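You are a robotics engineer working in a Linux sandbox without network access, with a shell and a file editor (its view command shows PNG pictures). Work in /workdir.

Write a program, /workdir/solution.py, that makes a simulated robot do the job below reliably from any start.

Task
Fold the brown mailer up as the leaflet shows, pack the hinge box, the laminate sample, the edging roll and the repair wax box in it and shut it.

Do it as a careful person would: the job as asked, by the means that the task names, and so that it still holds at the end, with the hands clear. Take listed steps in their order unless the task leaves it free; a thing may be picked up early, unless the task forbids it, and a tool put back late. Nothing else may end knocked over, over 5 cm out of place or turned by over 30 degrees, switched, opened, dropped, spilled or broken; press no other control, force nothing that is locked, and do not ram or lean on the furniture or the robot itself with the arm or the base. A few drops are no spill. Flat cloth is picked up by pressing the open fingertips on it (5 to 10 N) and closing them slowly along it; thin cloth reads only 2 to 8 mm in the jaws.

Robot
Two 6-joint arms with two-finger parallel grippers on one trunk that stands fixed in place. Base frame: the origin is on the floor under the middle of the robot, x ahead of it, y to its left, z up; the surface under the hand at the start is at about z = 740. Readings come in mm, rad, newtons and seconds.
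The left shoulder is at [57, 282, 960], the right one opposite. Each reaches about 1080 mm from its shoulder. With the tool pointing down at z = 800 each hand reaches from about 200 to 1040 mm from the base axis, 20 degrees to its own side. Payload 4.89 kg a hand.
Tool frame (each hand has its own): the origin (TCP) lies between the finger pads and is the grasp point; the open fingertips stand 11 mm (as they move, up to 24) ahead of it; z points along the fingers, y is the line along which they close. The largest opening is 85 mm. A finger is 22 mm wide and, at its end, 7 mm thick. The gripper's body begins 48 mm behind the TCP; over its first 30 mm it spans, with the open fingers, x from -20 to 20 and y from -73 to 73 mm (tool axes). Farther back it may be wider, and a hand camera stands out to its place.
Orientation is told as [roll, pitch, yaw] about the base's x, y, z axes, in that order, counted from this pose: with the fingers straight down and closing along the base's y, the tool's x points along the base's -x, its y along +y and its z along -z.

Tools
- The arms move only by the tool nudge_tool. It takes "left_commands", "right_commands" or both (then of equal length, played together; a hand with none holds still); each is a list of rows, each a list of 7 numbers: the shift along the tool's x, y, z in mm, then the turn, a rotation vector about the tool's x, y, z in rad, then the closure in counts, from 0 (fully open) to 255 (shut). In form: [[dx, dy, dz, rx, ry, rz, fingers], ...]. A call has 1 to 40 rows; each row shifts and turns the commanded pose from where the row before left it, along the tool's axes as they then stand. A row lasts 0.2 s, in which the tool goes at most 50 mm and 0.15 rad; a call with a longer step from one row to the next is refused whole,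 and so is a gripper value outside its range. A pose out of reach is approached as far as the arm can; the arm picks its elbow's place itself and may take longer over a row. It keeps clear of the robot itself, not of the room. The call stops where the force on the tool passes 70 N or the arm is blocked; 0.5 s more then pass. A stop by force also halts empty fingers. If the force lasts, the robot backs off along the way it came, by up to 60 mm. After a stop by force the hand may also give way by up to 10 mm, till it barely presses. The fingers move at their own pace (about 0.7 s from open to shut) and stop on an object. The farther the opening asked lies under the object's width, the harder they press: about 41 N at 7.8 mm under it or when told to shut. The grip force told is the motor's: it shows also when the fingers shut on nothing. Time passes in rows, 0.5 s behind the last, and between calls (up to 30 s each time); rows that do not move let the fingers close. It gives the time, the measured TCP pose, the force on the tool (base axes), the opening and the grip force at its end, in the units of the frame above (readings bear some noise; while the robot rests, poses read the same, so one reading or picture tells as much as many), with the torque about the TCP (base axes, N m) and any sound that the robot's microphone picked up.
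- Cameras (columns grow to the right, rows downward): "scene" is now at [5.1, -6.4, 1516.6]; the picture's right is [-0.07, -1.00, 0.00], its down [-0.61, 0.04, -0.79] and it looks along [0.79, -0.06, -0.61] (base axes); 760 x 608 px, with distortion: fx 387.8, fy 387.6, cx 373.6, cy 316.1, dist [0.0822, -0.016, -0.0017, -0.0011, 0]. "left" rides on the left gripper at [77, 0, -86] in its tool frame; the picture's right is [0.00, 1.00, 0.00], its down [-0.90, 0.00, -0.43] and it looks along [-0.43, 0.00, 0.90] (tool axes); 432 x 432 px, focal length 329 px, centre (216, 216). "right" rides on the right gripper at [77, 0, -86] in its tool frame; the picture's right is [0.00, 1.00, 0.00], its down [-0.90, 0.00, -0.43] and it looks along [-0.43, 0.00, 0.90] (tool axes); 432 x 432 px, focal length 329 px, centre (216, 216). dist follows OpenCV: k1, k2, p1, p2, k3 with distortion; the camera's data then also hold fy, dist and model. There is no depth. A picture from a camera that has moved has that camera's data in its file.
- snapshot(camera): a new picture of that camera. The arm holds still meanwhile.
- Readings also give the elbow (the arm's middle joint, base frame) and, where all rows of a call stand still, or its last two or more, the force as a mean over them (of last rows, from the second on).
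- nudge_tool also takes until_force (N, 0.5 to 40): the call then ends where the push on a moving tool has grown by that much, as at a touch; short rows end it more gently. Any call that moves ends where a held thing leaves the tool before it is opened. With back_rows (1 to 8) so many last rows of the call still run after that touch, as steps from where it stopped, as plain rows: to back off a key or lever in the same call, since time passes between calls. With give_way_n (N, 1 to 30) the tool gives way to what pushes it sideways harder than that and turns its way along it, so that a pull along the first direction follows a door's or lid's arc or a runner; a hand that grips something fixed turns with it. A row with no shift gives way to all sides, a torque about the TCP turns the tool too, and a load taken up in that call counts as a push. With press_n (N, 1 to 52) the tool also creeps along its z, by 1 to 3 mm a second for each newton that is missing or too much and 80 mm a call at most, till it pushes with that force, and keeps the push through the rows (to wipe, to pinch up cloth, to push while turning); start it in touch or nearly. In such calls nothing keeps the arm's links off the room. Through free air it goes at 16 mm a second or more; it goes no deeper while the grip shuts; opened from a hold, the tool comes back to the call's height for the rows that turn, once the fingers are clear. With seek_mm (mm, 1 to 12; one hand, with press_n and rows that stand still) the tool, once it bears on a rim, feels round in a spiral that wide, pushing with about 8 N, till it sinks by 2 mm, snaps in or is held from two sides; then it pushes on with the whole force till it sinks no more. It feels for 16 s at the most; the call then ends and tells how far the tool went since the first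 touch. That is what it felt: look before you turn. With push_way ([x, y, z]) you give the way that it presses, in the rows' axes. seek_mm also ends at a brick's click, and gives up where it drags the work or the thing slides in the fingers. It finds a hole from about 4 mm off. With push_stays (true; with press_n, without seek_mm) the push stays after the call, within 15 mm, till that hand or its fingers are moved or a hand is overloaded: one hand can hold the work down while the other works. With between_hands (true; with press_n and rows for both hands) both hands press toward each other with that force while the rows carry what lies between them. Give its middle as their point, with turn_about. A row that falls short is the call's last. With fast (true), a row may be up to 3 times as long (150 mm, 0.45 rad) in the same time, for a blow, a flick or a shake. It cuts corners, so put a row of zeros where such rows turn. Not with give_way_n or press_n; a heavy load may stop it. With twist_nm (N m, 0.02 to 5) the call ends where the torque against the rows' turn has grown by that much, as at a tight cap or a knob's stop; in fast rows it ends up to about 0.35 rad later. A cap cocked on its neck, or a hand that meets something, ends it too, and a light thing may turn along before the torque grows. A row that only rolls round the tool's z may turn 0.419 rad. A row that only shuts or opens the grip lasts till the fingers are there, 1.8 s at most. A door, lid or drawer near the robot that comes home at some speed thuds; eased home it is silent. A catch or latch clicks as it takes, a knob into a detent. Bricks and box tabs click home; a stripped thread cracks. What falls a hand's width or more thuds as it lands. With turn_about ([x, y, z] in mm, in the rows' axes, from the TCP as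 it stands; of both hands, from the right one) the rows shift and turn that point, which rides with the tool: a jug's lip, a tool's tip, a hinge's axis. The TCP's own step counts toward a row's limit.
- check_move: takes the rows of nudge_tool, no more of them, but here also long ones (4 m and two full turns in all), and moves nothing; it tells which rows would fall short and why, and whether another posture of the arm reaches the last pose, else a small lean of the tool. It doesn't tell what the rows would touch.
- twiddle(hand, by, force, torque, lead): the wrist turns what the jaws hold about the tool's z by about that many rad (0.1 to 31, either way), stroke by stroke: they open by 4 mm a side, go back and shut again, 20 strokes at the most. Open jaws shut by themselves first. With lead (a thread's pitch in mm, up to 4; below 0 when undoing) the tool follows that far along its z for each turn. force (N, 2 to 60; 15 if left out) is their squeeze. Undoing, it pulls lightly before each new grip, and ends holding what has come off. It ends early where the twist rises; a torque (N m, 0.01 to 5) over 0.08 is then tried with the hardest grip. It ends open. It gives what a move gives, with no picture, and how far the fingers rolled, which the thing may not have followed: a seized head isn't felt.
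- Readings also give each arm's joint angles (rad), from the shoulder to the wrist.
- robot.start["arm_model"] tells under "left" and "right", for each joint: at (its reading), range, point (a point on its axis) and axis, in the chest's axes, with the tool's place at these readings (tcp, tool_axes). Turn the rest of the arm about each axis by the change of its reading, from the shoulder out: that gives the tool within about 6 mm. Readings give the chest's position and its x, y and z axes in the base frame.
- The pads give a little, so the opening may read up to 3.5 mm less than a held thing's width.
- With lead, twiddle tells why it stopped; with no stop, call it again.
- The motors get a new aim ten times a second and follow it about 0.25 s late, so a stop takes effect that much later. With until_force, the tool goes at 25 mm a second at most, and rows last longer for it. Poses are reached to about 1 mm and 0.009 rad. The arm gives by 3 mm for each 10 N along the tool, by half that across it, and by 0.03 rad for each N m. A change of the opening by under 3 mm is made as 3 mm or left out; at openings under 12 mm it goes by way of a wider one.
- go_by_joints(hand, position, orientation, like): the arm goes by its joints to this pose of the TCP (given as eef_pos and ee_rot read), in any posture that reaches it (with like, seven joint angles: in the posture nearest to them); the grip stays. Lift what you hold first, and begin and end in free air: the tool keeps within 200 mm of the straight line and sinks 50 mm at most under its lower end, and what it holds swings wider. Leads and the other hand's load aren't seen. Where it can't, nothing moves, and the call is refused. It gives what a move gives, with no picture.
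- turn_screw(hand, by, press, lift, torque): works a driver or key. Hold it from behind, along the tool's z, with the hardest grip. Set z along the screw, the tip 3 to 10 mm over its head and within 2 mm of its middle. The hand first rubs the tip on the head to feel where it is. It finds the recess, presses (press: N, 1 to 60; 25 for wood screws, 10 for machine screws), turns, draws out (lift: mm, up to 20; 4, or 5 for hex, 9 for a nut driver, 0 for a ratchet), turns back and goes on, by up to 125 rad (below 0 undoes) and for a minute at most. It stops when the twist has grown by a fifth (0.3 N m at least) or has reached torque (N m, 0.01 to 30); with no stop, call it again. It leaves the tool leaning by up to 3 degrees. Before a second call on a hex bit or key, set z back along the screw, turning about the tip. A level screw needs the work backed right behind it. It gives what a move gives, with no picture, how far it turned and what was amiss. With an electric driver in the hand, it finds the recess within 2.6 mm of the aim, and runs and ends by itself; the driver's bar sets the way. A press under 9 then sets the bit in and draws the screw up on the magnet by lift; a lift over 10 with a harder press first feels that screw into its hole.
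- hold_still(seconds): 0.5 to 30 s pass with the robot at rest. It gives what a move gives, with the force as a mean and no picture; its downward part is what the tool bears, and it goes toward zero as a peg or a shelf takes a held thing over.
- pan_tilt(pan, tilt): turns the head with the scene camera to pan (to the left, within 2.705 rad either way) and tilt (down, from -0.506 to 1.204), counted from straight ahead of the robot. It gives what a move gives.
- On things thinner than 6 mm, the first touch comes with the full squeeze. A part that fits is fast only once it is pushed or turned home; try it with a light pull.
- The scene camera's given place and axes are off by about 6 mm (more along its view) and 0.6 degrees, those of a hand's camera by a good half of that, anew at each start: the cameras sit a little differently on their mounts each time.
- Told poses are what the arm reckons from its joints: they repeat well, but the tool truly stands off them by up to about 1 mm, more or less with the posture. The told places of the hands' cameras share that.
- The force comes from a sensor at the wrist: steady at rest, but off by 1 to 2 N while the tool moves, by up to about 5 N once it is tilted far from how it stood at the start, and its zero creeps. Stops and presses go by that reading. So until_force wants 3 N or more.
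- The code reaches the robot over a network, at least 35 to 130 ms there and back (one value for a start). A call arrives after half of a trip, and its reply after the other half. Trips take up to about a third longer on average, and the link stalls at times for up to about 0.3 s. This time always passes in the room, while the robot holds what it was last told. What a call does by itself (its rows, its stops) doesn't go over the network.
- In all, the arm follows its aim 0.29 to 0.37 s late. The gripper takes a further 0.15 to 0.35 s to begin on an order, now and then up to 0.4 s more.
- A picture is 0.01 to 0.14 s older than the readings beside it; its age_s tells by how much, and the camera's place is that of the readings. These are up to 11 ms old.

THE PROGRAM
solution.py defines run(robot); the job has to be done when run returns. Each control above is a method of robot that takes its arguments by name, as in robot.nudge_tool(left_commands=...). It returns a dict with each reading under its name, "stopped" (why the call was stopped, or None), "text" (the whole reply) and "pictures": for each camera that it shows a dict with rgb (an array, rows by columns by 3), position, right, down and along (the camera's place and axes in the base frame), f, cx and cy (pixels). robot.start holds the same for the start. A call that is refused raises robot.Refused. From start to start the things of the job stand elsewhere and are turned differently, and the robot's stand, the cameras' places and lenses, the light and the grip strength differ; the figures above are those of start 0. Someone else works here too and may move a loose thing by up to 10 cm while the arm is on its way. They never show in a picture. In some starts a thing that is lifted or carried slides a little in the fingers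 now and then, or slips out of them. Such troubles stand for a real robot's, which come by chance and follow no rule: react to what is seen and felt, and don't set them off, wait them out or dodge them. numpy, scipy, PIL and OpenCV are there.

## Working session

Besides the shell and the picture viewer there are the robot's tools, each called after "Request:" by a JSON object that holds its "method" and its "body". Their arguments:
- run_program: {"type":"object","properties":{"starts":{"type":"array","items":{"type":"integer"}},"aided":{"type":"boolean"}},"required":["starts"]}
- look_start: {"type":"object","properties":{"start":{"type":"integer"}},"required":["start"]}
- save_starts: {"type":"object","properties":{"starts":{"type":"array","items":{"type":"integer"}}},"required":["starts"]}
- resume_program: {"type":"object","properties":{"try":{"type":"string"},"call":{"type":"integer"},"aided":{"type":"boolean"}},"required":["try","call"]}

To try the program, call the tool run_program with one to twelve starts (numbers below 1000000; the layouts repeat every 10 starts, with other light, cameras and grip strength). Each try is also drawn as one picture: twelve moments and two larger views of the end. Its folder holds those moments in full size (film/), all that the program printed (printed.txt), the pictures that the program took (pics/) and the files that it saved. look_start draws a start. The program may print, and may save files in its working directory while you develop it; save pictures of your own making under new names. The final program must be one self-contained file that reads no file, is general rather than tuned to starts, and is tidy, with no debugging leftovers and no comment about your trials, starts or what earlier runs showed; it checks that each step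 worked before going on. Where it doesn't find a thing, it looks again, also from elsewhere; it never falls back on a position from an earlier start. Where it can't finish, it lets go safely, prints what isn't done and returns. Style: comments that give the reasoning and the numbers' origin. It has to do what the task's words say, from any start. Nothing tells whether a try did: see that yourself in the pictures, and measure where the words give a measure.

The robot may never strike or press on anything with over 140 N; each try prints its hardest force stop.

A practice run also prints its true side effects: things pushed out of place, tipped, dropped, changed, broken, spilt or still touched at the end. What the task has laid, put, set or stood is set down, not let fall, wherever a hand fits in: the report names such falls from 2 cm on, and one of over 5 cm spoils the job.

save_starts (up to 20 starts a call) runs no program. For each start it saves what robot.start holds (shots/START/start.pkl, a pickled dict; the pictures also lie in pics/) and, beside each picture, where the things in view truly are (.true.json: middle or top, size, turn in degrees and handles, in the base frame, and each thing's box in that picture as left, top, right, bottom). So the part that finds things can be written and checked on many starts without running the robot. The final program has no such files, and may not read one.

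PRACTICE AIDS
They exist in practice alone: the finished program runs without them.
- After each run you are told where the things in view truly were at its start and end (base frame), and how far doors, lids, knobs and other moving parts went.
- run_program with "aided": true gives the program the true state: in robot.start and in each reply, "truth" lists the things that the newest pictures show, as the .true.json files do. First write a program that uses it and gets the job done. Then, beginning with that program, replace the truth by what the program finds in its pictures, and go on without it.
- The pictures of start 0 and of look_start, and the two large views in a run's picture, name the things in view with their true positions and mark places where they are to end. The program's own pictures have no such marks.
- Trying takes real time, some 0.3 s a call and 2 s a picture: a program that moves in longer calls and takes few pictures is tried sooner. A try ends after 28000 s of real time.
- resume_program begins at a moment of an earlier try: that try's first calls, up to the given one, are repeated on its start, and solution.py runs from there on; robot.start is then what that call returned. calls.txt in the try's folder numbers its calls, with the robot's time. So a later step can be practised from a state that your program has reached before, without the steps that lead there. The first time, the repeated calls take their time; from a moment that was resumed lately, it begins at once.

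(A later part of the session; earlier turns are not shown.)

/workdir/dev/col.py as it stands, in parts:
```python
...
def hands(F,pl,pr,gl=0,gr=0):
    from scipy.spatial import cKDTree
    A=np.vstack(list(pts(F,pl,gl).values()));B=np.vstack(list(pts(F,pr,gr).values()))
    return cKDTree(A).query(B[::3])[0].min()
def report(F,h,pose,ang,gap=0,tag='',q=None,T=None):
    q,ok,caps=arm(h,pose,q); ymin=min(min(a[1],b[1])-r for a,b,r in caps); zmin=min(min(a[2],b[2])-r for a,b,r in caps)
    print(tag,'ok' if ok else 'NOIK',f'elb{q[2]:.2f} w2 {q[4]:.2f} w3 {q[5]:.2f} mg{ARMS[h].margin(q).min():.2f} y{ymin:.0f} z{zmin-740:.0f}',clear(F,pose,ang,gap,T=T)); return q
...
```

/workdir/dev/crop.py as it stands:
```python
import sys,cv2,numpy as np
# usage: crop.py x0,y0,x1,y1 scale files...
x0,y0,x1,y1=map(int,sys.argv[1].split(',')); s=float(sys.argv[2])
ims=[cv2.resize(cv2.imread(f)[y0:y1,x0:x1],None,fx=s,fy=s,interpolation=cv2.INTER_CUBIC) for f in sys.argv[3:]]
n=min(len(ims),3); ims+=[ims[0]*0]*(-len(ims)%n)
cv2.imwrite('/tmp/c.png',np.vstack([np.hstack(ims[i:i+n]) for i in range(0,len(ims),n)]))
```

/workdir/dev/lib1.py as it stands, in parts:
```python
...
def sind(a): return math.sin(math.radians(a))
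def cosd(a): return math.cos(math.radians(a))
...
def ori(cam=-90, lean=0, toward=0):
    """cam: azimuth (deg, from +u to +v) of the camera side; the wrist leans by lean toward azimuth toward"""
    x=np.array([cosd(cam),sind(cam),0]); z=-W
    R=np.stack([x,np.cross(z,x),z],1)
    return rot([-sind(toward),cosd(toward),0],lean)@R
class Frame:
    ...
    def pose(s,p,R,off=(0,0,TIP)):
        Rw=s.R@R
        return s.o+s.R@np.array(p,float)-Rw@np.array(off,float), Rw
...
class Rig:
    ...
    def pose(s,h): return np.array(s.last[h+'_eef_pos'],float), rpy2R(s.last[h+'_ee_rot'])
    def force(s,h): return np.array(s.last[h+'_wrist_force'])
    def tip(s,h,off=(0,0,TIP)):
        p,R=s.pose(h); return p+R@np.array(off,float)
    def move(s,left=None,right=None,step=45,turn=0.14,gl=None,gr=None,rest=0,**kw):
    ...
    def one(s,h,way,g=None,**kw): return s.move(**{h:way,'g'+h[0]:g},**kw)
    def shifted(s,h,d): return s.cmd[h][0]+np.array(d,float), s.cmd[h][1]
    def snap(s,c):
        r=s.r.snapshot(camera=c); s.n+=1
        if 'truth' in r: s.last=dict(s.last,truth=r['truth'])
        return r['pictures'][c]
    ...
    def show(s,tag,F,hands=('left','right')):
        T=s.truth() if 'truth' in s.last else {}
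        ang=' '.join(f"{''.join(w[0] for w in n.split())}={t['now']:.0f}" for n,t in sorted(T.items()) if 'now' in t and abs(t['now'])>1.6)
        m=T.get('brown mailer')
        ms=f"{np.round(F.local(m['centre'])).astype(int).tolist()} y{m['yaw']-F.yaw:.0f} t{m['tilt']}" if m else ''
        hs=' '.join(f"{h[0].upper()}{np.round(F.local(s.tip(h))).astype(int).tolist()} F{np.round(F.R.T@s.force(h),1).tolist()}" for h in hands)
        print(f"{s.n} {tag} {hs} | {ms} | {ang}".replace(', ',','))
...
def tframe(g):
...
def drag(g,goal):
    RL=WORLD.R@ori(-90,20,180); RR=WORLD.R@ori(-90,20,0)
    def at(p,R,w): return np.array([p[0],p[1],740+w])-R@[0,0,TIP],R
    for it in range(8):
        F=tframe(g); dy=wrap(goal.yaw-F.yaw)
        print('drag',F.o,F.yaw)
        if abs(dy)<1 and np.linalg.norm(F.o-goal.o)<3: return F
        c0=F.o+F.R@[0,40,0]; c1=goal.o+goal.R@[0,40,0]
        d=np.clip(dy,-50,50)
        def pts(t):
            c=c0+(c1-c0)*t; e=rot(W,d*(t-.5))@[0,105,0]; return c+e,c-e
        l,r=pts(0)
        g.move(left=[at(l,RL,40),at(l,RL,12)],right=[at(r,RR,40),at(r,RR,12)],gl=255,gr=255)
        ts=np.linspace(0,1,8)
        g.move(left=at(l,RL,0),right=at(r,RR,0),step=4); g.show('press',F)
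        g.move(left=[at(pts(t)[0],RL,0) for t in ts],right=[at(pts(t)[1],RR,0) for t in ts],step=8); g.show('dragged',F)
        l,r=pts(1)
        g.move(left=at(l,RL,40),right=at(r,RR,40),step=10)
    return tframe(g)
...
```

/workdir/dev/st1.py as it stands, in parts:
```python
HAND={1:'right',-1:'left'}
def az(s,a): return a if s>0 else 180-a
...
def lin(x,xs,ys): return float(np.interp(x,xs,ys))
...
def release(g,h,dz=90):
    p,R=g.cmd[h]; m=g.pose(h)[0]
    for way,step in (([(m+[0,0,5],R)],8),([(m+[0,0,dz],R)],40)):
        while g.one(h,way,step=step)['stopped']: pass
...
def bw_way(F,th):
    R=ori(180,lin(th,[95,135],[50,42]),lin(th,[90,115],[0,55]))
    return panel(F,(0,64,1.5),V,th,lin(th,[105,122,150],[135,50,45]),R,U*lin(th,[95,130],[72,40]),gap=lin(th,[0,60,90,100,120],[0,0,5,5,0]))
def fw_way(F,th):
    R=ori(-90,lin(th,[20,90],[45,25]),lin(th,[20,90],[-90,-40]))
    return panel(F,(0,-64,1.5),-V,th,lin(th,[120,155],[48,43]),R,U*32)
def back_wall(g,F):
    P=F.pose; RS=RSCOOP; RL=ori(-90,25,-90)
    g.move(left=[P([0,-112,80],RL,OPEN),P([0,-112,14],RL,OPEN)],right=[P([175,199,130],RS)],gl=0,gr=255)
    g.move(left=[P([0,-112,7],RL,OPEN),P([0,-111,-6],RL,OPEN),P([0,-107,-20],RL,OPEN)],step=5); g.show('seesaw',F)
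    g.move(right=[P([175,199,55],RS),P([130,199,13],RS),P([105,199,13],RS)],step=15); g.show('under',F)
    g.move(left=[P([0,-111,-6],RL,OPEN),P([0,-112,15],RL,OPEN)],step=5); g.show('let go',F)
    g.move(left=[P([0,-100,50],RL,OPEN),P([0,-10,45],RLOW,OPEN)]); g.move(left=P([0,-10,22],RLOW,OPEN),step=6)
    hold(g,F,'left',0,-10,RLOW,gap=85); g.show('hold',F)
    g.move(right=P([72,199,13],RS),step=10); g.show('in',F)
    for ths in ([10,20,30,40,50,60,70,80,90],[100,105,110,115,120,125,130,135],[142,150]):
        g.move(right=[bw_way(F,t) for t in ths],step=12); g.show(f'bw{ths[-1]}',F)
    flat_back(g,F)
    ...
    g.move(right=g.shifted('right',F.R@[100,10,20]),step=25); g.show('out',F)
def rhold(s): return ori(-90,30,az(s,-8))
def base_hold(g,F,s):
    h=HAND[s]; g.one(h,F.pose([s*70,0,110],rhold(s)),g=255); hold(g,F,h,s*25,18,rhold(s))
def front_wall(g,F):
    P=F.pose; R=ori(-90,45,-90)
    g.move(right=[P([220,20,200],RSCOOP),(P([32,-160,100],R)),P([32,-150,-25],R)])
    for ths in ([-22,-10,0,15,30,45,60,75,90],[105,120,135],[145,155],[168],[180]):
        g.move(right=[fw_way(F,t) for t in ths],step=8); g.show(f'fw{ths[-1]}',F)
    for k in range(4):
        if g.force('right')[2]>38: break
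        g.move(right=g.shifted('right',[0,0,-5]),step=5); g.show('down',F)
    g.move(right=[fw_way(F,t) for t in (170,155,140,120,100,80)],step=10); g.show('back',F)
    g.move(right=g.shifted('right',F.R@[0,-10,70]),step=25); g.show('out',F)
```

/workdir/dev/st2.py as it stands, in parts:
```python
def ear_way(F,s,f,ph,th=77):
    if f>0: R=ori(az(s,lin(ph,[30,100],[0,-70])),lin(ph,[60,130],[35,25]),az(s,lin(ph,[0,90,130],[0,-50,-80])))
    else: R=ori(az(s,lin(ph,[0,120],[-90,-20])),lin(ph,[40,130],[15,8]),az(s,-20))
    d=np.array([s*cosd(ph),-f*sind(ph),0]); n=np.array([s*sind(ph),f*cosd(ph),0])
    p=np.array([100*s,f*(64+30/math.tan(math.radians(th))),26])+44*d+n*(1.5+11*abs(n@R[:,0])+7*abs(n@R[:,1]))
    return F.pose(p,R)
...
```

Request:
{"method": "resume_program", "body": {"try": "021_start4", "call": 26, "aided": true}}

```text
start 4: the program ran to its end; ended at 88 s after 19 calls; force stops 0; side effects: spares mailer is still touched; spares mailer lid is still touched; picture: runs/022_start4/film.png
truly, at the start (base frame, mm): brown mailer middle [745.0, 28.0, 741.0], turned -101.0 degrees; hinge box middle [750.0, 361.0, 749.0], turned -165.0 degrees; brown mailer inside top [749.0, 28.0, 743.0], turned -101.0 degrees; laminate sample middle [797.0, -330.0, 749.0], turned -84.0 degrees; edging roll middle [701.0, -380.0, 749.0], turned 41.0 degrees; repair wax box middle [930.0, 274.0, 748.0], turned 171.0 degrees; brown mailer left front ear middle [678.0, 173.0, 741.0], turned to -0.0 degrees (shut 90.0, open 0.0); brown mailer left wall top middle [778.0, 195.0, 741.0], turned to 0.0 degrees (shut 90.0, open 0.0); brown mailer left outer wall middle [771.0, 161.0, 741.0], turned to 0.0 degrees (shut 90.0, open 0.0); brown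 mailer left inner wall middle [784.0, 229.0, 741.0], turned to 0.0 degrees (shut 90.0, open 0.0); brown mailer front wall middle [652.0, 47.0, 741.0], turned to 0.0 degrees (shut 90.0, open 0.0); brown mailer right inner wall middle [706.0, -172.0, 741.0], turned to 0.0 degrees (shut 90.0, open 0.0); brown mailer right wall top middle [713.0, -138.0, 741.0], turned to 0.0 degrees (shut 90.0, open 0.0); brown mailer left back ear middle [862.0, 137.0, 741.0], turned to 0.0 degrees (shut 90.0, open 0.0); brown mailer right outer wall middle [719.0, -104.0, 741.0], turned to 0.0 degrees (shut 90.0, open 0.0); brown mailer right back ear middle [813.0, -116.0, 741.0], turned to 0.0 degrees (shut 90.0, open 0.0)
truly, at the end (base frame, mm): brown mailer middle [657.0, 4.0, 741.0], turned -89.0 degrees; brown mailer inside top [661.0, 4.0, 743.0], turned -89.0 degrees; repair wax box middle [930.0, 274.0, 748.0], turned 171.0 degrees; brown mailer back wall middle [717.0, 4.0, 773.0], turned to 96.6 degrees (shut 90.0, open 0.0); brown mailer right back ear middle [739.0, -116.0, 774.0], turned to -44.6 degrees (shut 90.0, open 0.0); brown mailer lid middle [735.0, 5.0, 863.0], turned to -26.4 degrees (shut 90.0, open 0.0); brown mailer front wall middle [562.0, 2.0, 741.0], turned to -1.6 degrees (shut 90.0, open 0.0); brown mailer right lid wing middle [726.0, -108.0, 868.0], turned to 28.6 degrees (shut 90.0, open 0.0); brown mailer right outer wall middle [659.0, -131.0, 741.0], turned to 0.0 degrees (shut 90.0, open 0.0); brown mailer left outer wall middle [655.0, 139.0, 741.0], turned to 0.0 degrees (shut 90.0, open 0.0); brown mailer right front ear middle [564.0, -126.0, 741.0], turned to 0.0 degrees (shut 90.0, open 0.0); brown mailer tuck flap middle [766.0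, 5.0, 948.0], turned to -0.0 degrees (shut 90.0, open 0.0); brown mailer left back ear middle [736.0, 125.0, 774.0], turned to -44.6 degrees (shut 90.0, open 0.0); brown mailer right wall top middle [659.0, -166.0, 742.0], turned to 0.0 degrees (shut 90.0, open 0.0); brown mailer left wall top middle [655.0, 173.0, 742.0], turned to 0.0 degrees (shut 90.0, open 0.0); brown mailer left lid wing middle [734.0, 120.0, 864.0], turned to 0.0 degrees (shut 90.0, open 0.0)
truly, parts that move: brown mailer left front ear turns from 90 (shut) to 0 (open) degrees: -0 at the start, -0 to -0 on the way, 0 at the end; brown mailer left wall top turns from 90 (shut) to 0 (open) degrees: 0 at the start, 0 to 0 on the way, 0 at the end; brown mailer left outer wall turns from 90 (shut) to 0 (open) degrees: 0 at the start, 0 to 0.1 on the way, 0 at the end; brown mailer left inner wall turns from 90 (shut) to 0 (open) degrees: 0 at the start, 0 to 0 on the way, 0 at the end; brown mailer front wall turns from 90 (shut) to 0 (open) degrees: 0 at the start, -1.9 to 0 on the way, -1.6 at the end; brown mailer right inner wall turns from 90 (shut) to 0 (open) degrees: 0 at the start, 0 to 0 on the way, 0 at the end; brown mailer right wall top turns from 90 (shut) to 0 (open) degrees: 0 at the start, 0 to 0 on the way, 0 at the end; brown mailer left back ear turns from 90 (shut) to 0 (open) degrees: 0 at the start, -78.8 to 0 on the way, -44.6 at the end
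26 start L[0,-1,0] F[-3.7,6.1,35.7] R[41,31,37] F[0.7,6.3,15.3] | [-3,-6,1] y2 t0 | bw=136 lbe=-2 l=-13 rbe=-2 rlw=29
27 125 L[0,-1,0] F[-4.1,5.7,36.8] R[44,42,48] F[-0.9,2.5,-0.1] | [-3,-6,1] y2 t0 | bw=119 rlw=29
28 bw125 L[2,5,0] F[-3.1,6.0,36.4] R[41,42,47] F[1.0,2.9,0.3] | [-1,0,1] y0 t0 | bw=123 rlw=29
29 bw140 L[2,5,0] F[-4.4,3.9,36.4] R[41,33,41] F[0.9,10.2,3.6] | [-1,0,1] y0 t0 | bw=134 l=-10 rlw=29
30 bw155 L[2,5,0] F[-4.3,2.8,35.8] R[41,28,37] F[-0.3,15.8,13.0] | [-1,0,1] y0 t0 | bw=141 lbe=-11 l=-22 rbe=-11 rlw=29
31 bw170 L[3,4,0] F[-4.1,2.8,35.6] R[41,24,32] F[0.3,17.3,25.2] | [-1,0,1] y0 t0 | bw=148 lbe=-29 l=-34 rbe=-29 rlw=29
32 bw180 L[3,5,0] F[-3.8,3.4,35.6] R[41,20,23] F[0.6,10.7,23.9] | [-1,-1,1] y0 t0 | bw=160 lbe=-72 l=-51 rbe=-72 rlw=29
33 down L[3,4,0] F[-3.9,4.0,35.1] R[41,19,22] F[3.6,7.0,36.5] | [-1,-1,1] y0 t0 | bw=162 lbe=-79 l=-54 rbe=-79 rlw=29
34 down L[3,4,0] F[-3.5,4.5,34.8] R[41,19,21] F[4.1,5.3,47.3] | [-1,-1,1] y0 t0 | bw=162 lbe=-79 l=-54 rbe=-79 rlw=29
35 down L[3,4,0] F[-3.4,4.6,34.4] R[41,19,21] F[4.4,2.7,57.1] | [-1,-1,1] y0 t0 | bw=162 lbe=-79 l=-55 rbe=-79 rlw=29
36 back L[3,4,-1] F[-3.3,2.9,37.3] R[40,89,46] F[0.2,1.3,-0.4] | [-1,-1,1] y0 t0 | bw=96 lbe=-41 l=-25 rbe=-41 rlw=29
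37 bw90 L[3,4,-1] F[-3.4,2.9,37.1] R[40,73,51] F[-0.8,1.1,-0.6] | [-1,-1,1] y0 t0 | bw=102 lbe=-41 l=-23 rbe=-41 rlw=29
38 bw110 L[3,4,-1] F[-3.6,3.3,36.6] R[40,55,51] F[0.3,2.0,-0.9] | [-1,-1,1] y0 t0 | bw=108 lbe=-41 l=-22 rbe=-41 rlw=29
39 bw125 L[3,4,-1] F[-3.6,3.2,36.7] R[40,43,47] F[-0.8,2.1,0.3] | [-1,-1,1] y0 t0 | bw=122 lbe=-41 l=-22 rbe=-41 rlw=29
40 bw140 L[3,4,-1] F[-3.5,3.2,36.9] R[40,31,39] F[-0.6,2.8,0.5] | [-1,-1,1] y0 t0 | bw=138 lbe=-41 l=-22 rbe=-41 rlw=29
41 bw155 L[3,4,-1] F[-3.2,3.1,36.7] R[40,25,31] F[0.2,7.7,4.7] | [-1,-1,1] y0 t0 | bw=149 lbe=-43 l=-35 rbe=-43 rlw=29
42 bw170 L[3,4,-1] F[-3.3,2.4,36.3] R[40,21,25] F[-0.2,9.9,11.0] | [-1,-1,1] y0 t0 | bw=158 lbe=-68 l=-49 rbe=-68 rlw=29
43 bw180 L[3,4,0] F[-3.1,2.9,35.5] R[40,20,22] F[0.4,10.2,24.4] | [-1,-1,1] y0 t0 | bw=161 lbe=-77 l=-53 rbe=-77 rlw=29
44 dwell L[3,4,0] F[-2.8,1.8,36.1] R[40,19,22] F[1.1,9.2,24.3] | [-1,-1,1] y0 t0 | bw=161 lbe=-78 l=-53 rbe=-78 rlw=29
45 back L[3,4,-1] F[-3.1,1.5,37.3] R[40,89,46] F[-0.2,1.1,-0.1] | [-1,-1,1] y0 t0 | bw=97 lbe=-45 l=-26 rbe=-45 rlw=29
```

```bash
cd /workdir; python3 - <<'EOF'
s=open('dev/st1.py').read()
a=s.index("    for ths in ([10,20,30,40,50"); b=s.index("def rhold")
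s=s[:a]+'''    F=tframe(g)
    for ths in ([10,20,30,40,50,60,70,80,90],[100,105,110,115,120,125,130,135],[145,155,165,175,180]):
        g.move(right=[bw_way(F,t) for t in ths],step=12); g.show(f'bw{ths[-1]}',F)
    crush(g,F,'right')
    g.move(right=[bw_way(F,t) for t in (170,155,140,130,120,110,100,90,80)],step=14); g.show('back',F)
    g.move(right=g.shifted('right',F.R@[110,10,20]),step=25); g.show('out',F)
    release(g,'left')
def crush(g,F,h):
    for k in range(5):
        if g.tip(h)[2]<740+24 or g.force(h)[2]>50: break
        g.one(h,g.shifted(h,[0,0,-5]),step=5); g.show('down',F)
'''+s[b:]
s=s.replace("lin(th,[105,122,150],[135,50,45])","lin(th,[105,122],[135,50])")
s=s.replace("""    for ths in ([-22,-10,0,15,30,45,60,75,90],[105,120,135],[145,155],[168],[180]):
        g.move(right=[fw_way(F,t) for t in ths],step=8); g.show(f'fw{ths[-1]}',F)
    for k in range(4):
        if g.force('right')[2]>38: break
        g.move(right=g.shifted('right',[0,0,-5]),step=5); g.show('down',F)
""","""    for ths in ([-22,-10,0,15,30,45,60,75,90],[105,120,135,145,155,168,180]):
        g.move(right=[fw_way(F,t) for t in ths],step=10); g.show(f'fw{ths[-1]}',F)
    crush(g,F,'right')
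""").replace("lin(th,[120,155],[48,43])","47")
open('dev/st1.py','w').write(s)
s=open('dev/st2.py').read()
a=s.index("def ear_way"); b=s.index("RV=ori")
s='''def ear_way(F,s,f,ph):
    if f>0: R=ori(az(s,lin(ph,[30,100],[0,-70])),lin(ph,[60,130],[35,25]),az(s,lin(ph,[-50,0,90,130],[20,0,-50,-80])))
    else: R=ori(az(s,lin(ph,[0,120],[-90,-20])),lin(ph,[40,130],[15,8]),az(s,-20))
    d=np.array([s*cosd(ph),-f*sind(ph),0]); n=np.array([s*sind(ph),f*cosd(ph),0])
    p=np.array([100*s,f*64,26])+lin(ph,[-55,-20],[66,44])*d+n*(1.5+11*abs(n@R[:,0])+7*abs(n@R[:,1]))
    return F.pose(p,R)
def ear(g,F,s,f,start=-55):
    h=HAND[s]; p,R=ear_way(F,s,f,start)
    g.one(h,[F.pose([s*220,0,130],R)]*(f>0)+[(p+F.R@[s*75,0,70],R)],g=255); g.one(h,[(p+F.R@[s*50,f*8,0],R),(p+F.R@[0,f*8,0],R),(p,R)],step=25)
    g.one(h,[ear_way(F,s,f,a) for a in (-40,-20,0,15,30,45,60,75,90)],step=15); g.show('ear90',F)
    g.one(h,[ear_way(F,s,f,a) for a in (105,120,135,150)],step=15); g.show('ear150',F)
    g.one(h,[ear_way(F,s,f,a) for a in (130,110,90,70)],step=25)
    g.one(h,g.shifted(h,F.R@[s*40,-15*(f>0),80])); g.show('earout',F)
'''+s[b:]
open('dev/st2.py','w').write(s)
EOF
cat > /tmp/t.py <<'EOF'
import sys; sys.path.insert(0,'/workdir/dev')
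from col import *
import col
exec(open('/workdir/dev/st1.py').read()); exec(open('/workdir/dev/st2.py').read())
F=Frame(658,3,-90)
for s in (1,-1):
  for f in (1,-1):
    q=None; n=('r' if s>0 else 'l')+('be' if f>0 else 'fe')
    for ph in (-55,-40,-20,0,30,60,90,120,150):
        A=dict(bw=93,fw=92,l=-25,rlw=29,rbe=75 if s<0 or f<0 else -44,rfe=75 if s<0 else -44,lbe=75 if f<0 and s<0 else -44,lfe=-44); A[n]=max(ph,-45)
        q=report(F,HAND[s],ear_way(F,s,f,ph),A,tag=f'{n}{ph}',q=q)
EOF
python3 /tmp/t.py
```

```text
rbe-55 ok elb1.16 w2 1.00 w3 -1.61 mg1.00 y-456 z86 fin-rbe:10
rbe-40 ok elb1.28 w2 0.99 w3 -1.62 mg1.06 y-467 z86 pad-rbe:1 fin-rbe:-1
rbe-20 ok elb1.45 w2 0.97 w3 -1.60 mg1.13 y-473 z86 pad-rbe:-0 fin-rbe:-1 link-rbe:12
rbe0 ok elb1.60 w2 0.96 w3 -1.58 mg1.19 y-480 z86 pad-rbe:1 fin-rbe:-1
rbe30 ok elb1.80 w2 0.99 w3 -1.51 mg1.06 y-474 z86 pad-rbe:1 fin-rbe:-1
rbe60 ok elb1.94 w2 1.09 w3 -0.90 mg0.92 y-449 z86 pad-rbe:1 fin-rbe:-0
rbe90 ok elb1.96 w2 1.31 w3 -0.29 mg0.90 y-413 z91 pad-rbe:-0 fin-rbe:-1
rbe120 ok elb1.89 w2 1.57 w3 -0.05 mg0.98 y-378 z95 pad-rbe:-1 fin-rbe:0
rbe150 ok elb1.79 w2 1.65 w3 -0.01 mg1.07 y-361 z96 pad-rbe:-1 fin-rbe:3
rfe-55 ok elb2.15 w2 1.35 w3 0.22 mg0.72 y-420 z104 pad-rfe:11
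rfe-40 ok elb2.12 w2 1.35 w3 0.20 mg0.74 y-423 z104 pad-rfe:-0 fin-rfe:2
rfe-20 ok elb2.07 w2 1.34 w3 0.19 mg0.79 y-424 z104 pad-rfe:1 fin-rfe:2 link-rfe:9
rfe0 ok elb2.04 w2 1.34 w3 0.17 mg0.82 y-426 z104 pad-rfe:1 fin-rfe:5 link-rfe:11
rfe30 ok elb1.98 w2 1.34 w3 -0.14 mg0.89 y-426 z104 pad-rfe:1 fin-rfe:5
rfe60 ok elb1.89 w2 1.37 w3 -0.43 mg0.97 y-419 z105 pad-rfe:0 fin-rfe:3 link-rfe:12
rfe90 ok elb1.80 w2 1.41 w3 -0.69 mg1.06 y-406 z106 pad-rfe:-0 pad-rbe:12 fin-rfe:1 fin-rbe:10 link-rfe:9
rfe120 ok elb1.74 w2 1.45 w3 -0.95 mg1.12 y-391 z107 pad-rfe:-0 fin-fw:9 fin-rfe:-1 link-fw:8 link-rfe:5
rfe150 ok elb1.74 w2 1.46 w3 -0.90 mg1.13 y-380 z107 pad-rfe:-1 fin-fw:0 fin-rfe:-1 link-fw:2 link-rfe:1
lbe-55 ok elb1.16 w2 1.00 w3 -1.62 mg1.01 y155 z86 fin-lbe:10
lbe-40 ok elb1.29 w2 0.99 w3 -1.63 mg1.06 y164 z86 pad-lbe:1 fin-lbe:-1
lbe-20 ok elb1.46 w2 0.97 w3 -1.61 mg1.13 y169 z86 pad-lbe:-0 fin-lbe:-1 link-lbe:12 body-llw:7
lbe0 ok elb1.60 w2 0.96 w3 -1.60 mg1.19 y176 z86 pad-lbe:1 fin-lbe:-1
lbe30 ok elb1.80 w2 0.99 w3 -1.53 mg1.06 y174 z86 pad-lbe:1 fin-lbe:-1
lbe60 ok elb1.95 w2 1.09 w3 -0.91 mg0.91 y153 z86 pad-lbe:1 fin-lbe:-0
lbe90 ok elb1.97 w2 1.31 w3 -0.30 mg0.89 y114 z91 pad-lbe:-0 fin-lbe:-1
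lbe120 ok elb1.90 w2 1.57 w3 -0.06 mg0.97 y67 z95 pad-lbe:-1 fin-lbe:0
lbe150 ok elb1.80 w2 1.64 w3 -0.02 mg1.06 y38 z96 pad-lbe:-1 fin-lbe:3
lfe-55 ok elb2.15 w2 1.35 w3 0.21 mg0.71 y118 z104 pad-lfe:11
lfe-40 ok elb2.13 w2 1.34 w3 0.19 mg0.74 y125 z104 pad-lfe:-0 fin-lfe:2
lfe-20 ok elb2.08 w2 1.34 w3 0.18 mg0.78 y128 z104 pad-lfe:1 fin-lfe:2 link-lfe:9
lfe0 ok elb2.05 w2 1.34 w3 0.16 mg0.82 y135 z104 pad-lfe:1 fin-lfe:5 link-lfe:11
lfe30 ok elb1.98 w2 1.34 w3 -0.15 mg0.88 y136 z104 pad-lfe:1 fin-lfe:5
lfe60 ok elb1.90 w2 1.37 w3 -0.44 mg0.96 y122 z105 pad-lfe:0 fin-lfe:3 link-lfe:12
lfe90 ok elb1.81 w2 1.41 w3 -0.70 mg1.05 y98 z106 pad-lfe:-0 pad-lbe:12 fin-lfe:1 fin-lbe:10 link-lfe:9
lfe120 ok elb1.75 w2 1.45 w3 -0.96 mg1.11 y69 z107 pad-lfe:-0 fin-fw:9 fin-lfe:-1 link-fw:8 link-lfe:5
lfe150 ok elb1.75 w2 1.46 w3 -0.91 mg1.12 y44 z107 pad-lfe:-1 fin-fw:0 fin-lfe:-1 link-fw:2 link-lfe:1
```

```bash
cd /workdir; python3 - <<'EOF'
s=open('dev/st2.py').read()
s=s.replace("else: R=ori(az(s,lin(ph,[0,120],[-90,-20])),lin(ph,[40,130],[15,8]),az(s,-20))","else: R=ori(az(s,lin(ph,[0,120],[-90,-20])),15,az(s,lin(ph,[60,140],[-20,50])))")
s=s.replace("(105,120,135,150)],step=15); g.show('ear150',F)","(105,120,135,150,162)],step=15); g.show('ear162',F)").replace("(130,110,90,70)],step=25","(140,120,100,80)],step=25")
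open('dev/st2.py','w').write(s)
EOF
sed -i 's/(-55,-40,-20,0,30,60,90,120,150)/(90,120,140,150,162)/; s/for s in (1,-1)/for s in (1,)/' /tmp/t.py
cat >> /tmp/t.py <<'EOF'
print([round(hands(F,F.pose([-25,18,3],rhold(-1)),ear_way(F,1,f,ph))) for f in (1,-1) for ph in (120,150,162)])
EOF
python3 /tmp/t.py
cat > dev/run.py <<'EOF'
def look(g):
    g.snap('scene'); F=tframe(g); print(F.o.round(1),round(F.yaw,1)); g.show('look',F); return F
def run(robot):
    g=Rig(robot,('022_start4',45)); F=Frame(657.3,3.6,-89.4)
    g.move(right=g.shifted('right',F.R@[60,50,80]),step=25); g.move(right=g.shifted('right',F.R@[110,0,20]),step=25); g.show('out',F)
    release(g,'left'); F=look(g)
    base_hold(g,F,-1)
    front_wall(g,F); F=look(g)
    ear(g,F,1,1); F=look(g)
    ear(g,F,1,-1); F=look(g)
    release(g,'left'); g.one('left',F.pose([-220,0,130],rhold(-1))); base_hold(g,F,1); F=look(g)
    ear(g,F,-1,1); F=look(g)
    ear(g,F,-1,-1); F=look(g)
EOF
./mk
```

```text
rbe90 ok elb1.96 w2 1.31 w3 -0.29 mg0.90 y-413 z91 pad-rbe:-0 fin-rbe:-1
rbe120 ok elb1.89 w2 1.57 w3 -0.05 mg0.98 y-378 z95 pad-rbe:-1 fin-rbe:0
rbe140 ok elb1.82 w2 1.64 w3 -0.02 mg1.05 y-365 z96 pad-rbe:-1 fin-rbe:2
rbe150 ok elb1.79 w2 1.65 w3 -0.01 mg1.07 y-361 z96 pad-rbe:-1 fin-rbe:3
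rbe162 ok elb1.76 w2 1.65 w3 -0.01 mg1.11 y-358 z96 pad-bw:10 pad-rbe:-1 fin-rbe:4
rfe90 ok elb1.76 w2 1.31 w3 -0.74 mg1.11 y-415 z104 pad-rfe:-0 pad-rbe:10 fin-rfe:1 fin-rbe:9
rfe120 ok elb1.61 w2 1.33 w3 -1.01 mg1.25 y-400 z104 pad-rfe:-1 fin-rfe:-1 fin-rbe:9 link-rbe:10 link-rlw:0
rfe140 ok elb1.54 w2 1.36 w3 -0.98 mg1.25 y-387 z104 pad-rfe:-1 fin-rfe:-1 link-rfe:11 link-rlw:10
rfe150 ok elb1.55 w2 1.36 w3 -0.97 mg1.25 y-384 z104 pad-rfe:-1 fin-fw:11 fin-rfe:-1 link-fw:10 link-rfe:10
rfe162 ok elb1.56 w2 1.35 w3 -0.95 mg1.26 y-382 z104 pad-fw:9 pad-rfe:-1 fin-fw:3 fin-rfe:-1 link-fw:7 link-rfe:5
[58, 28, 19, 80, 54, 50]
```

Request:
{"method": "resume_program", "body": {"try": "022_start4", "call": 45, "aided": true}}

```text
start 4: the program crashed; ended at 89 s after 1 calls; force stops 0; side effects: spares mailer is still touched; picture: runs/023_start4/film.png
truly, at the start (base frame, mm): brown mailer middle [745.0, 28.0, 741.0], turned -101.0 degrees; hinge box middle [750.0, 361.0, 749.0], turned -165.0 degrees; brown mailer inside top [749.0, 28.0, 743.0], turned -101.0 degrees; laminate sample middle [797.0, -330.0, 749.0], turned -84.0 degrees; edging roll middle [701.0, -380.0, 749.0], turned 41.0 degrees; repair wax box middle [930.0, 274.0, 748.0], turned 171.0 degrees; brown mailer left front ear middle [678.0, 173.0, 741.0], turned to -0.0 degrees (shut 90.0, open 0.0); brown mailer left wall top middle [778.0, 195.0, 741.0], turned to 0.0 degrees (shut 90.0, open 0.0); brown mailer left outer wall middle [771.0, 161.0, 741.0], turned to 0.0 degrees (shut 90.0, open 0.0); brown mailer left inner wall middle [784.0, 229.0, 741.0], turned to 0.0 degrees (shut 90.0, open 0.0); brown mailer front wall middle [652.0, 47.0, 741.0], turned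 to 0.0 degrees (shut 90.0, open 0.0); brown mailer right inner wall middle [706.0, -172.0, 741.0], turned to 0.0 degrees (shut 90.0, open 0.0); brown mailer right wall top middle [713.0, -138.0, 741.0], turned to 0.0 degrees (shut 90.0, open 0.0); brown mailer left back ear middle [862.0, 137.0, 741.0], turned to 0.0 degrees (shut 90.0, open 0.0); brown mailer right outer wall middle [719.0, -104.0, 741.0], turned to 0.0 degrees (shut 90.0, open 0.0); brown mailer right back ear middle [813.0, -116.0, 741.0], turned to 0.0 degrees (shut 90.0, open 0.0)
truly, at the end (base frame, mm): brown mailer middle [657.0, 4.0, 741.0], turned -89.0 degrees; brown mailer inside top [661.0, 4.0, 743.0], turned -89.0 degrees; repair wax box middle [930.0, 274.0, 748.0], turned 171.0 degrees; brown mailer right lid wing middle [736.0, -108.0, 867.0], turned to 28.6 degrees (shut 90.0, open 0.0); brown mailer back wall middle [720.0, 4.0, 773.0], turned to 91.9 degrees (shut 90.0, open 0.0); brown mailer front wall middle [562.0, 2.0, 741.0], turned to -1.6 degrees (shut 90.0, open 0.0); brown mailer lid middle [745.0, 5.0, 861.0], turned to -26.4 degrees (shut 90.0, open 0.0); brown mailer right back ear middle [742.0, -116.0, 772.0], turned to -44.6 degrees (shut 90.0, open 0.0); brown mailer tuck flap middle [782.0, 5.0, 944.0], turned to -0.0 degrees (shut 90.0, open 0.0); brown mailer right outer wall middle [659.0, -131.0, 741.0], turned to 0.0 degrees (shut 90.0, open 0.0); brown mailer left outer wall middle [655.0, 139.0, 741.0], turned to 0.0 degrees (shut 90.0, open 0.0); brown mailer right front ear middle [564.0, -126.0, 741.0], turned to 0.0 degrees (shut 90.0, open 0.0); brown mailer left back ear middle [739.0, 125.0, 772.0], turned to -44.6 degrees (shut 90.0, open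 0.0); brown mailer right wall top middle [659.0, -166.0, 742.0], turned to 0.0 degrees (shut 90.0, open 0.0); brown mailer left lid wing middle [744.0, 120.0, 862.0], turned to 0.0 degrees (shut 90.0, open 0.0); brown mailer right inner wall middle [659.0, -201.0, 742.0], turned to -0.0 degrees (shut 90.0, open 0.0)
truly, parts that move: brown mailer left front ear turns from 90 (shut) to 0 (open) degrees: -0 at the start, -0 to -0 on the way, -0 at the end; brown mailer left wall top turns from 90 (shut) to 0 (open) degrees: 0 at the start, 0 to 0 on the way, 0 at the end; brown mailer left outer wall turns from 90 (shut) to 0 (open) degrees: 0 at the start, 0 to 0 on the way, 0 at the end; brown mailer left inner wall turns from 90 (shut) to 0 (open) degrees: 0 at the start, 0 to 0 on the way, 0 at the end; brown mailer front wall turns from 90 (shut) to 0 (open) degrees: 0 at the start, -1.6 to 0 on the way, -1.6 at the end; brown mailer right inner wall turns from 90 (shut) to 0 (open) degrees: 0 at the start, 0 to 0 on the way, -0 at the end; brown mailer right wall top turns from 90 (shut) to 0 (open) degrees: 0 at the start, 0 to 0 on the way, 0 at the end; brown mailer left back ear turns from 90 (shut) to 0 (open) degrees: 0 at the start, -78.8 to 0 on the way, -44.6 at the end
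TEXT 46 ['right hand out of reach, approached as far as the arm can: row 4 (row 4: joint 3 at its end (1 is at the shoulder); short by 20.0 mm and 0.0 rad)']
Traceback (most recent call last):
  File "solution.py", line 248, in run
    g.move(right=g.shifted('right',F.R@[60,50,80]),step=25); g.move(right=g.shifted('right',F.R@[110,0,20]),step=25); g.show('out',F)
    ~~~~~~^^^^^^^^^^^^^^^^^^^^^^^^^^^^^^^^^^^^^^^^^^^^^^^^^
  File "solution.py", line 83, in move
    if 'out of reach' in s.last['text'] or 'short' in s.last['text']: raise RuntimeError('short')
                                                                      ^^^^^^^^^^^^^^^^^^^^^^^^^^^
RuntimeError: short
```

```bash
cd /workdir; sed -i "s/g.move(right=g.shifted('right',F.R@\[60,50,80\]),step=25); g.move(right=g.shifted('right',F.R@\[110,0,20\]),step=25)/g.move(right=F.pose([60,110,90],RSCOOP),step=25); g.move(right=F.pose([190,120,150],RSCOOP),step=25)/" dev/run.py; ./mk
```

```text
(no output)
```

Request:
{"method": "resume_program", "body": {"try": "022_start4", "call": 45, "aided": true}}

```text
start 4: the program ran to its end; ended at 194 s after 50 calls; force stops 0; side effects: spares mailer is still touched; picture: runs/024_start4/film.png
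truly, at the start (base frame, mm): brown mailer middle [745.0, 28.0, 741.0], turned -101.0 degrees; hinge box middle [750.0, 361.0, 749.0], turned -165.0 degrees; brown mailer inside top [749.0, 28.0, 743.0], turned -101.0 degrees; laminate sample middle [797.0, -330.0, 749.0], turned -84.0 degrees; edging roll middle [701.0, -380.0, 749.0], turned 41.0 degrees; repair wax box middle [930.0, 274.0, 748.0], turned 171.0 degrees; brown mailer left front ear middle [678.0, 173.0, 741.0], turned to -0.0 degrees (shut 90.0, open 0.0); brown mailer left wall top middle [778.0, 195.0, 741.0], turned to 0.0 degrees (shut 90.0, open 0.0); brown mailer left outer wall middle [771.0, 161.0, 741.0], turned to 0.0 degrees (shut 90.0, open 0.0); brown mailer left inner wall middle [784.0, 229.0, 741.0], turned to 0.0 degrees (shut 90.0, open 0.0); brown mailer front wall middle [652.0, 47.0, 741.0], turned to 0.0 degrees (shut 90.0, open 0.0); brown mailer right inner wall middle [706.0, -172.0, 741.0], turned to 0.0 degrees (shut 90.0, open 0.0); brown mailer right wall top middle [713.0, -138.0, 741.0], turned to 0.0 degrees (shut 90.0, open 0.0); brown mailer left back ear middle [862.0, 137.0, 741.0], turned to 0.0 degrees (shut 90.0, open 0.0); brown mailer right outer wall middle [719.0, -104.0, 741.0], turned to 0.0 degrees (shut 90.0, open 0.0); brown mailer right back ear middle [813.0, -116.0, 741.0], turned to 0.0 degrees (shut 90.0, open 0.0)
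truly, at the end (base frame, mm): brown mailer middle [662.0, 4.0, 741.0], turned -86.0 degrees; hinge box middle [750.0, 361.0, 749.0], turned -165.0 degrees; brown mailer inside top [666.0, 4.0, 743.0], turned -86.0 degrees; edging roll middle [701.0, -380.0, 749.0], turned 41.0 degrees; brown mailer back wall middle [725.0, 7.0, 773.0], turned to 92.0 degrees (shut 90.0, open 0.0); brown mailer front wall middle [590.0, -1.0, 772.0], turned to 74.7 degrees (shut 90.0, open 0.0); brown mailer right outer wall middle [671.0, -131.0, 741.0], turned to 0.0 degrees (shut 90.0, open 0.0); brown mailer left lid wing middle [742.0, 124.0, 863.0], turned to 0.0 degrees (shut 90.0, open 0.0); brown mailer left wall top middle [652.0, 173.0, 742.0], turned to 0.2 degrees (shut 90.0, open 0.0); brown mailer lid middle [749.0, 9.0, 862.0], turned to -25.4 degrees (shut 90.0, open 0.0); brown mailer left back ear middle [690.0, 109.0, 771.0], turned to 82.9 degrees (shut 90.0, open 0.0); brown mailer right wall top middle [673.0, -166.0, 742.0], turned to 0.0 degrees (shut 90.0, open 0.0); brown mailer left outer wall middle [654.0, 138.0, 741.0], turned to 0.0 degrees (shut 90.0, open 0.0); brown mailer left inner wall middle [650.0, 207.0, 742.0], turned to 0.0 degrees (shut 90.0, open 0.0); brown mailer right lid wing middle [746.0, -104.0, 867.0], turned to 28.6 degrees (shut 90.0, open 0.0); brown mailer right inner wall middle [675.0, -200.0, 742.0], turned to -0.0 degrees (shut 90.0, open 0.0)
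truly, parts that move: brown mailer left front ear turns from 90 (shut) to 0 (open) degrees: -0 at the start, -78 to 154.1 on the way, 78.3 at the end; brown mailer left wall top turns from 90 (shut) to 0 (open) degrees: 0 at the start, 0 to 0.3 on the way, 0.2 at the end; brown mailer left outer wall turns from 90 (shut) to 0 (open) degrees: 0 at the start, -0.3 to 0 on the way, 0 at the end; brown mailer left inner wall turns from 90 (shut) to 0 (open) degrees: 0 at the start, 0 to 0 on the way, 0 at the end; brown mailer front wall turns from 90 (shut) to 0 (open) degrees: 0 at the start, -1.6 to 161.5 on the way, 74.7 at the end; brown mailer right inner wall turns from 90 (shut) to 0 (open) degrees: 0 at the start, 0 to 0 on the way, -0 at the end; brown mailer right wall top turns from 90 (shut) to 0 (open) degrees: 0 at the start, 0 to 0 on the way, 0 at the end; brown mailer left back ear turns from 90 (shut) to 0 (open) degrees: 0 at the start, -44.6 to 163.3 on the way, 82.9 at the end
   3.7 740. ] -89.0
59 look L[-24,18,4] F[-0.0,5.1,31.1] R[32,-94,115] F[-1.7,-0.7,-1.5] | [0,0,1] y-0 t0 | bw=92 fw=83 lfe=-37 l=-24 rbe=-45 rfe=-37 rlw=29
62 ear90 L[-24,18,4] F[0.8,4.7,31.1] R[112,21,26] F[0.3,-1.0,-1.5] | [0,0,1] y-0 t0 | bw=89 fw=83 lfe=-37 l=-24 rbe=89 rfe=-37 rlw=29
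63 ear162 L[-24,18,4] F[0.9,4.3,31.8] R[62,40,25] F[0.1,-2.5,-0.5] | [0,0,1] y-0 t0 | bw=84 fw=83 lfe=-37 l=-24 rbe=159 rfe=-37 rlw=29
65 earout L[-24,18,4] F[-0.6,4.6,31.2] R[160,8,106] F[-1.2,-1.1,-1.7] | [0,0,1] y-0 t0 | bw=83 fw=83 lfe=-37 l=-24 rbe=80 rfe=-37 rlw=29
[657.    3.8 740. ] -89.0
66 look L[-24,18,4] F[-0.6,4.6,31.2] R[160,8,106] F[-1.2,-1.1,-1.7] | [0,0,1] y-0 t0 | bw=83 fw=83 lfe=-37 l=-24 rbe=80 rfe=-37 rlw=29
69 ear90 L[-24,18,4] F[1.1,3.7,31.6] R[115,-19,25] F[0.8,0.5,-0.8] | [0,0,1] y-0 t0 | bw=83 fw=85 lfe=-37 l=-24 rbe=80 rfe=88 rlw=29
70 ear162 L[-24,18,4] F[1.2,4.3,31.2] R[61,-41,25] F[0.8,0.6,-0.1] | [0,0,1] y-0 t0 | bw=83 fw=77 lfe=-37 l=-24 rbe=80 rfe=154 rlw=29
72 earout L[-24,18,4] F[-0.5,4.7,30.9] R[162,-22,106] F[-0.3,0.2,-0.9] | [0,0,1] y-0 t0 | bw=83 fw=76 lfe=-37 l=-24 rbe=80 rfe=78 rlw=29
[657.    3.8 740. ] -89.0
73 look L[-24,18,4] F[-0.5,4.7,30.9] R[162,-22,106] F[-0.3,0.2,-0.9] | [0,0,1] y-0 t0 | bw=83 fw=76 lfe=-37 l=-24 rbe=80 rlw=29
[662.    4.1 740. ] -86.6
80 look L[-220,3,131] F[0.1,0.6,-1.2] R[28,11,5] F[-4.9,-3.2,37.9] | [0,0,2] y-0 t0 | bw=92 fw=76 l=-25 rbe=80 rfe=78 rlw=29
84 ear90 L[-116,21,26] F[-10.0,-0.9,-0.5] R[28,11,5] F[-2.1,-4.9,37.2] | [1,0,2] y1 t0 | bw=92 fw=76 lbe=83 lfe=-37 rbe=78 rfe=78
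85 ear162 L[-63,40,26] F[-1.0,-0.9,-0.8] R[28,11,4] F[2.2,-2.9,35.6] | [1,0,1] y1 t0 | bw=92 fw=76 lbe=163 l=-25 rbe=64 rfe=78
87 earout L[-160,8,106] F[0.2,0.4,-1.7] R[28,11,4] F[3.0,-2.4,34.9] | [1,0,1] y1 t0 | bw=92 fw=76 lbe=116 l=-25 rbe=64 rfe=78
[662.2   3.2 740. ] -86.4
88 look L[-161,8,106] F[0.2,0.4,-1.7] R[27,11,4] F[3.0,-2.4,34.9] | [0,0,1] y0 t0 | bw=92 fw=76 lbe=116 l=-25 rbe=64
91 ear90 L[-114,-19,26] F[-1.6,0.4,-0.3] R[27,11,4] F[3.5,-1.2,35.0] | [0,0,1] y0 t0 | bw=92 fw=81 lbe=83 lfe=88 l=-25 rbe=63
92 ear162 L[-61,-41,27] F[-0.6,1.4,0.0] R[27,11,4] F[3.8,-1.1,35.3] | [-1,0,1] y0 t0 | bw=92 fw=75 lbe=83 lfe=154 l=-25 rbe=63 rlw=29
94 earout L[-162,-22,106] F[-0.4,0.4,-1.3] R[27,11,4] F[3.8,-0.1,33.9] | [-1,0,1] y0 t0 | bw=92 fw=75 lbe=83 lfe=78 l=-25 rbe=63
[662.2   3.8 740. ] -86.4
95 look L[-161,-22,106] F[-0.4,0.4,-1.3] R[28,11,4] F[3.8,-0.1,33.9] | [0,0,1] y0 t0 | bw=92 fw=75 lbe=83 l=-25 rbe=63 rlw=29
```

```bash
cd /workdir; head -16 runs/024_start4/printed.txt; python3 dev/crop.py 250,230,510,420 2 $(ls runs/024_start4/pics/*scene.png | tail -6)
```

```text
47 out L[3,5,0] F[-3.9,1.9,37.5] R[190,120,151] F[-1.1,-0.5,-1.4] | [0,0,1] y0 t0 | bw=92 l=-24 rbe=-45 rlw=29
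[657.    3.5 740. ] -89.4
50 look L[4,4,90] F[-0.5,0.0,-1.8] R[190,121,149] F[-1.0,0.0,-0.6] | [0,0,1] y0 t0 | bw=92 lbe=-45 l=-24 rbe=-45 rlw=29
55 fw90 L[-24,18,4] F[0.2,4.0,31.6] R[33,-77,48] F[-1.4,-4.7,-3.9] | [0,0,1] y0 t0 | bw=92 fw=89 lbe=-45 l=-24
56 fw180 L[-24,18,4] F[0.8,5.5,30.8] R[32,-20,19] F[0.2,-19.0,21.1] | [0,0,1] y0 t0 | bw=92 fw=162 lbe=-45 lfe=-78 l=-24 rbe=-45 rfe=-77
57 back L[-24,18,4] F[0.1,4.9,31.5] R[33,-84,45] F[-0.5,-0.2,-0.9] | [0,0,1] y0 t0 | bw=92 fw=84 lbe=-45 lfe=-37 l=-24 rbe=-45 rfe=-37
58 out L[-24,18,4] F[-0.0,5.1,31.1] R[32,-94,115] F[-1.7,-0.7,-1.5] | [0,0,1] y0 t0 | bw=92 fw=83 lbe=-45 lfe=-37 l=-24 rbe=-45 rfe=-37
[657.    3.7 740. ] -89.0
59 look L[-24,18,4] F[-0.0,5.1,31.1] R[32,-94,115] F[-1.7,-0.7,-1.5] | [0,0,1] y-0 t0 | bw=92 fw=83 lfe=-37 l=-24 rbe=-45 rfe=-37 rlw=29
62 ear90 L[-24,18,4] F[0.8,4.7,31.1] R[112,21,26] F[0.3,-1.0,-1.5] | [0,0,1] y-0 t0 | bw=89 fw=83 lfe=-37 l=-24 rbe=89 rfe=-37 rlw=29
63 ear162 L[-24,18,4] F[0.9,4.3,31.8] R[62,40,25] F[0.1,-2.5,-0.5] | [0,0,1] y-0 t0 | bw=84 fw=83 lfe=-37 l=-24 rbe=159 rfe=-37 rlw=29
65 earout L[-24,18,4] F[-0.6,4.6,31.2] R[160,8,106] F[-1.2,-1.1,-1.7] | [0,0,1] y-0 t0 | bw=83 fw=83 lfe=-37 l=-24 rbe=80 rfe=-37 rlw=29
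[657.    3.8 740. ] -89.0
66 look L[-24,18,4] F[-0.6,4.6,31.2] R[160,8,106] F[-1.2,-1.1,-1.7] | [0,0,1] y-0 t0 | bw=83 fw=83 lfe=-37 l=-24 rbe=80 rfe=-37 rlw=29
69 ear90 L[-24,18,4] F[1.1,3.7,31.6] R[115,-19,25] F[0.8,0.5,-0.8] | [0,0,1] y-0 t0 | bw=83 fw=85 lfe=-37 l=-24 rbe=80 rfe=88 rlw=29
70 ear162 L[-24,18,4] F[1.2,4.3,31.2] R[61,-41,25] F[0.8,0.6,-0.1] | [0,0,1] y-0 t0 | bw=83 fw=77 lfe=-37 l=-24 rbe=80 rfe=154 rlw=29
```

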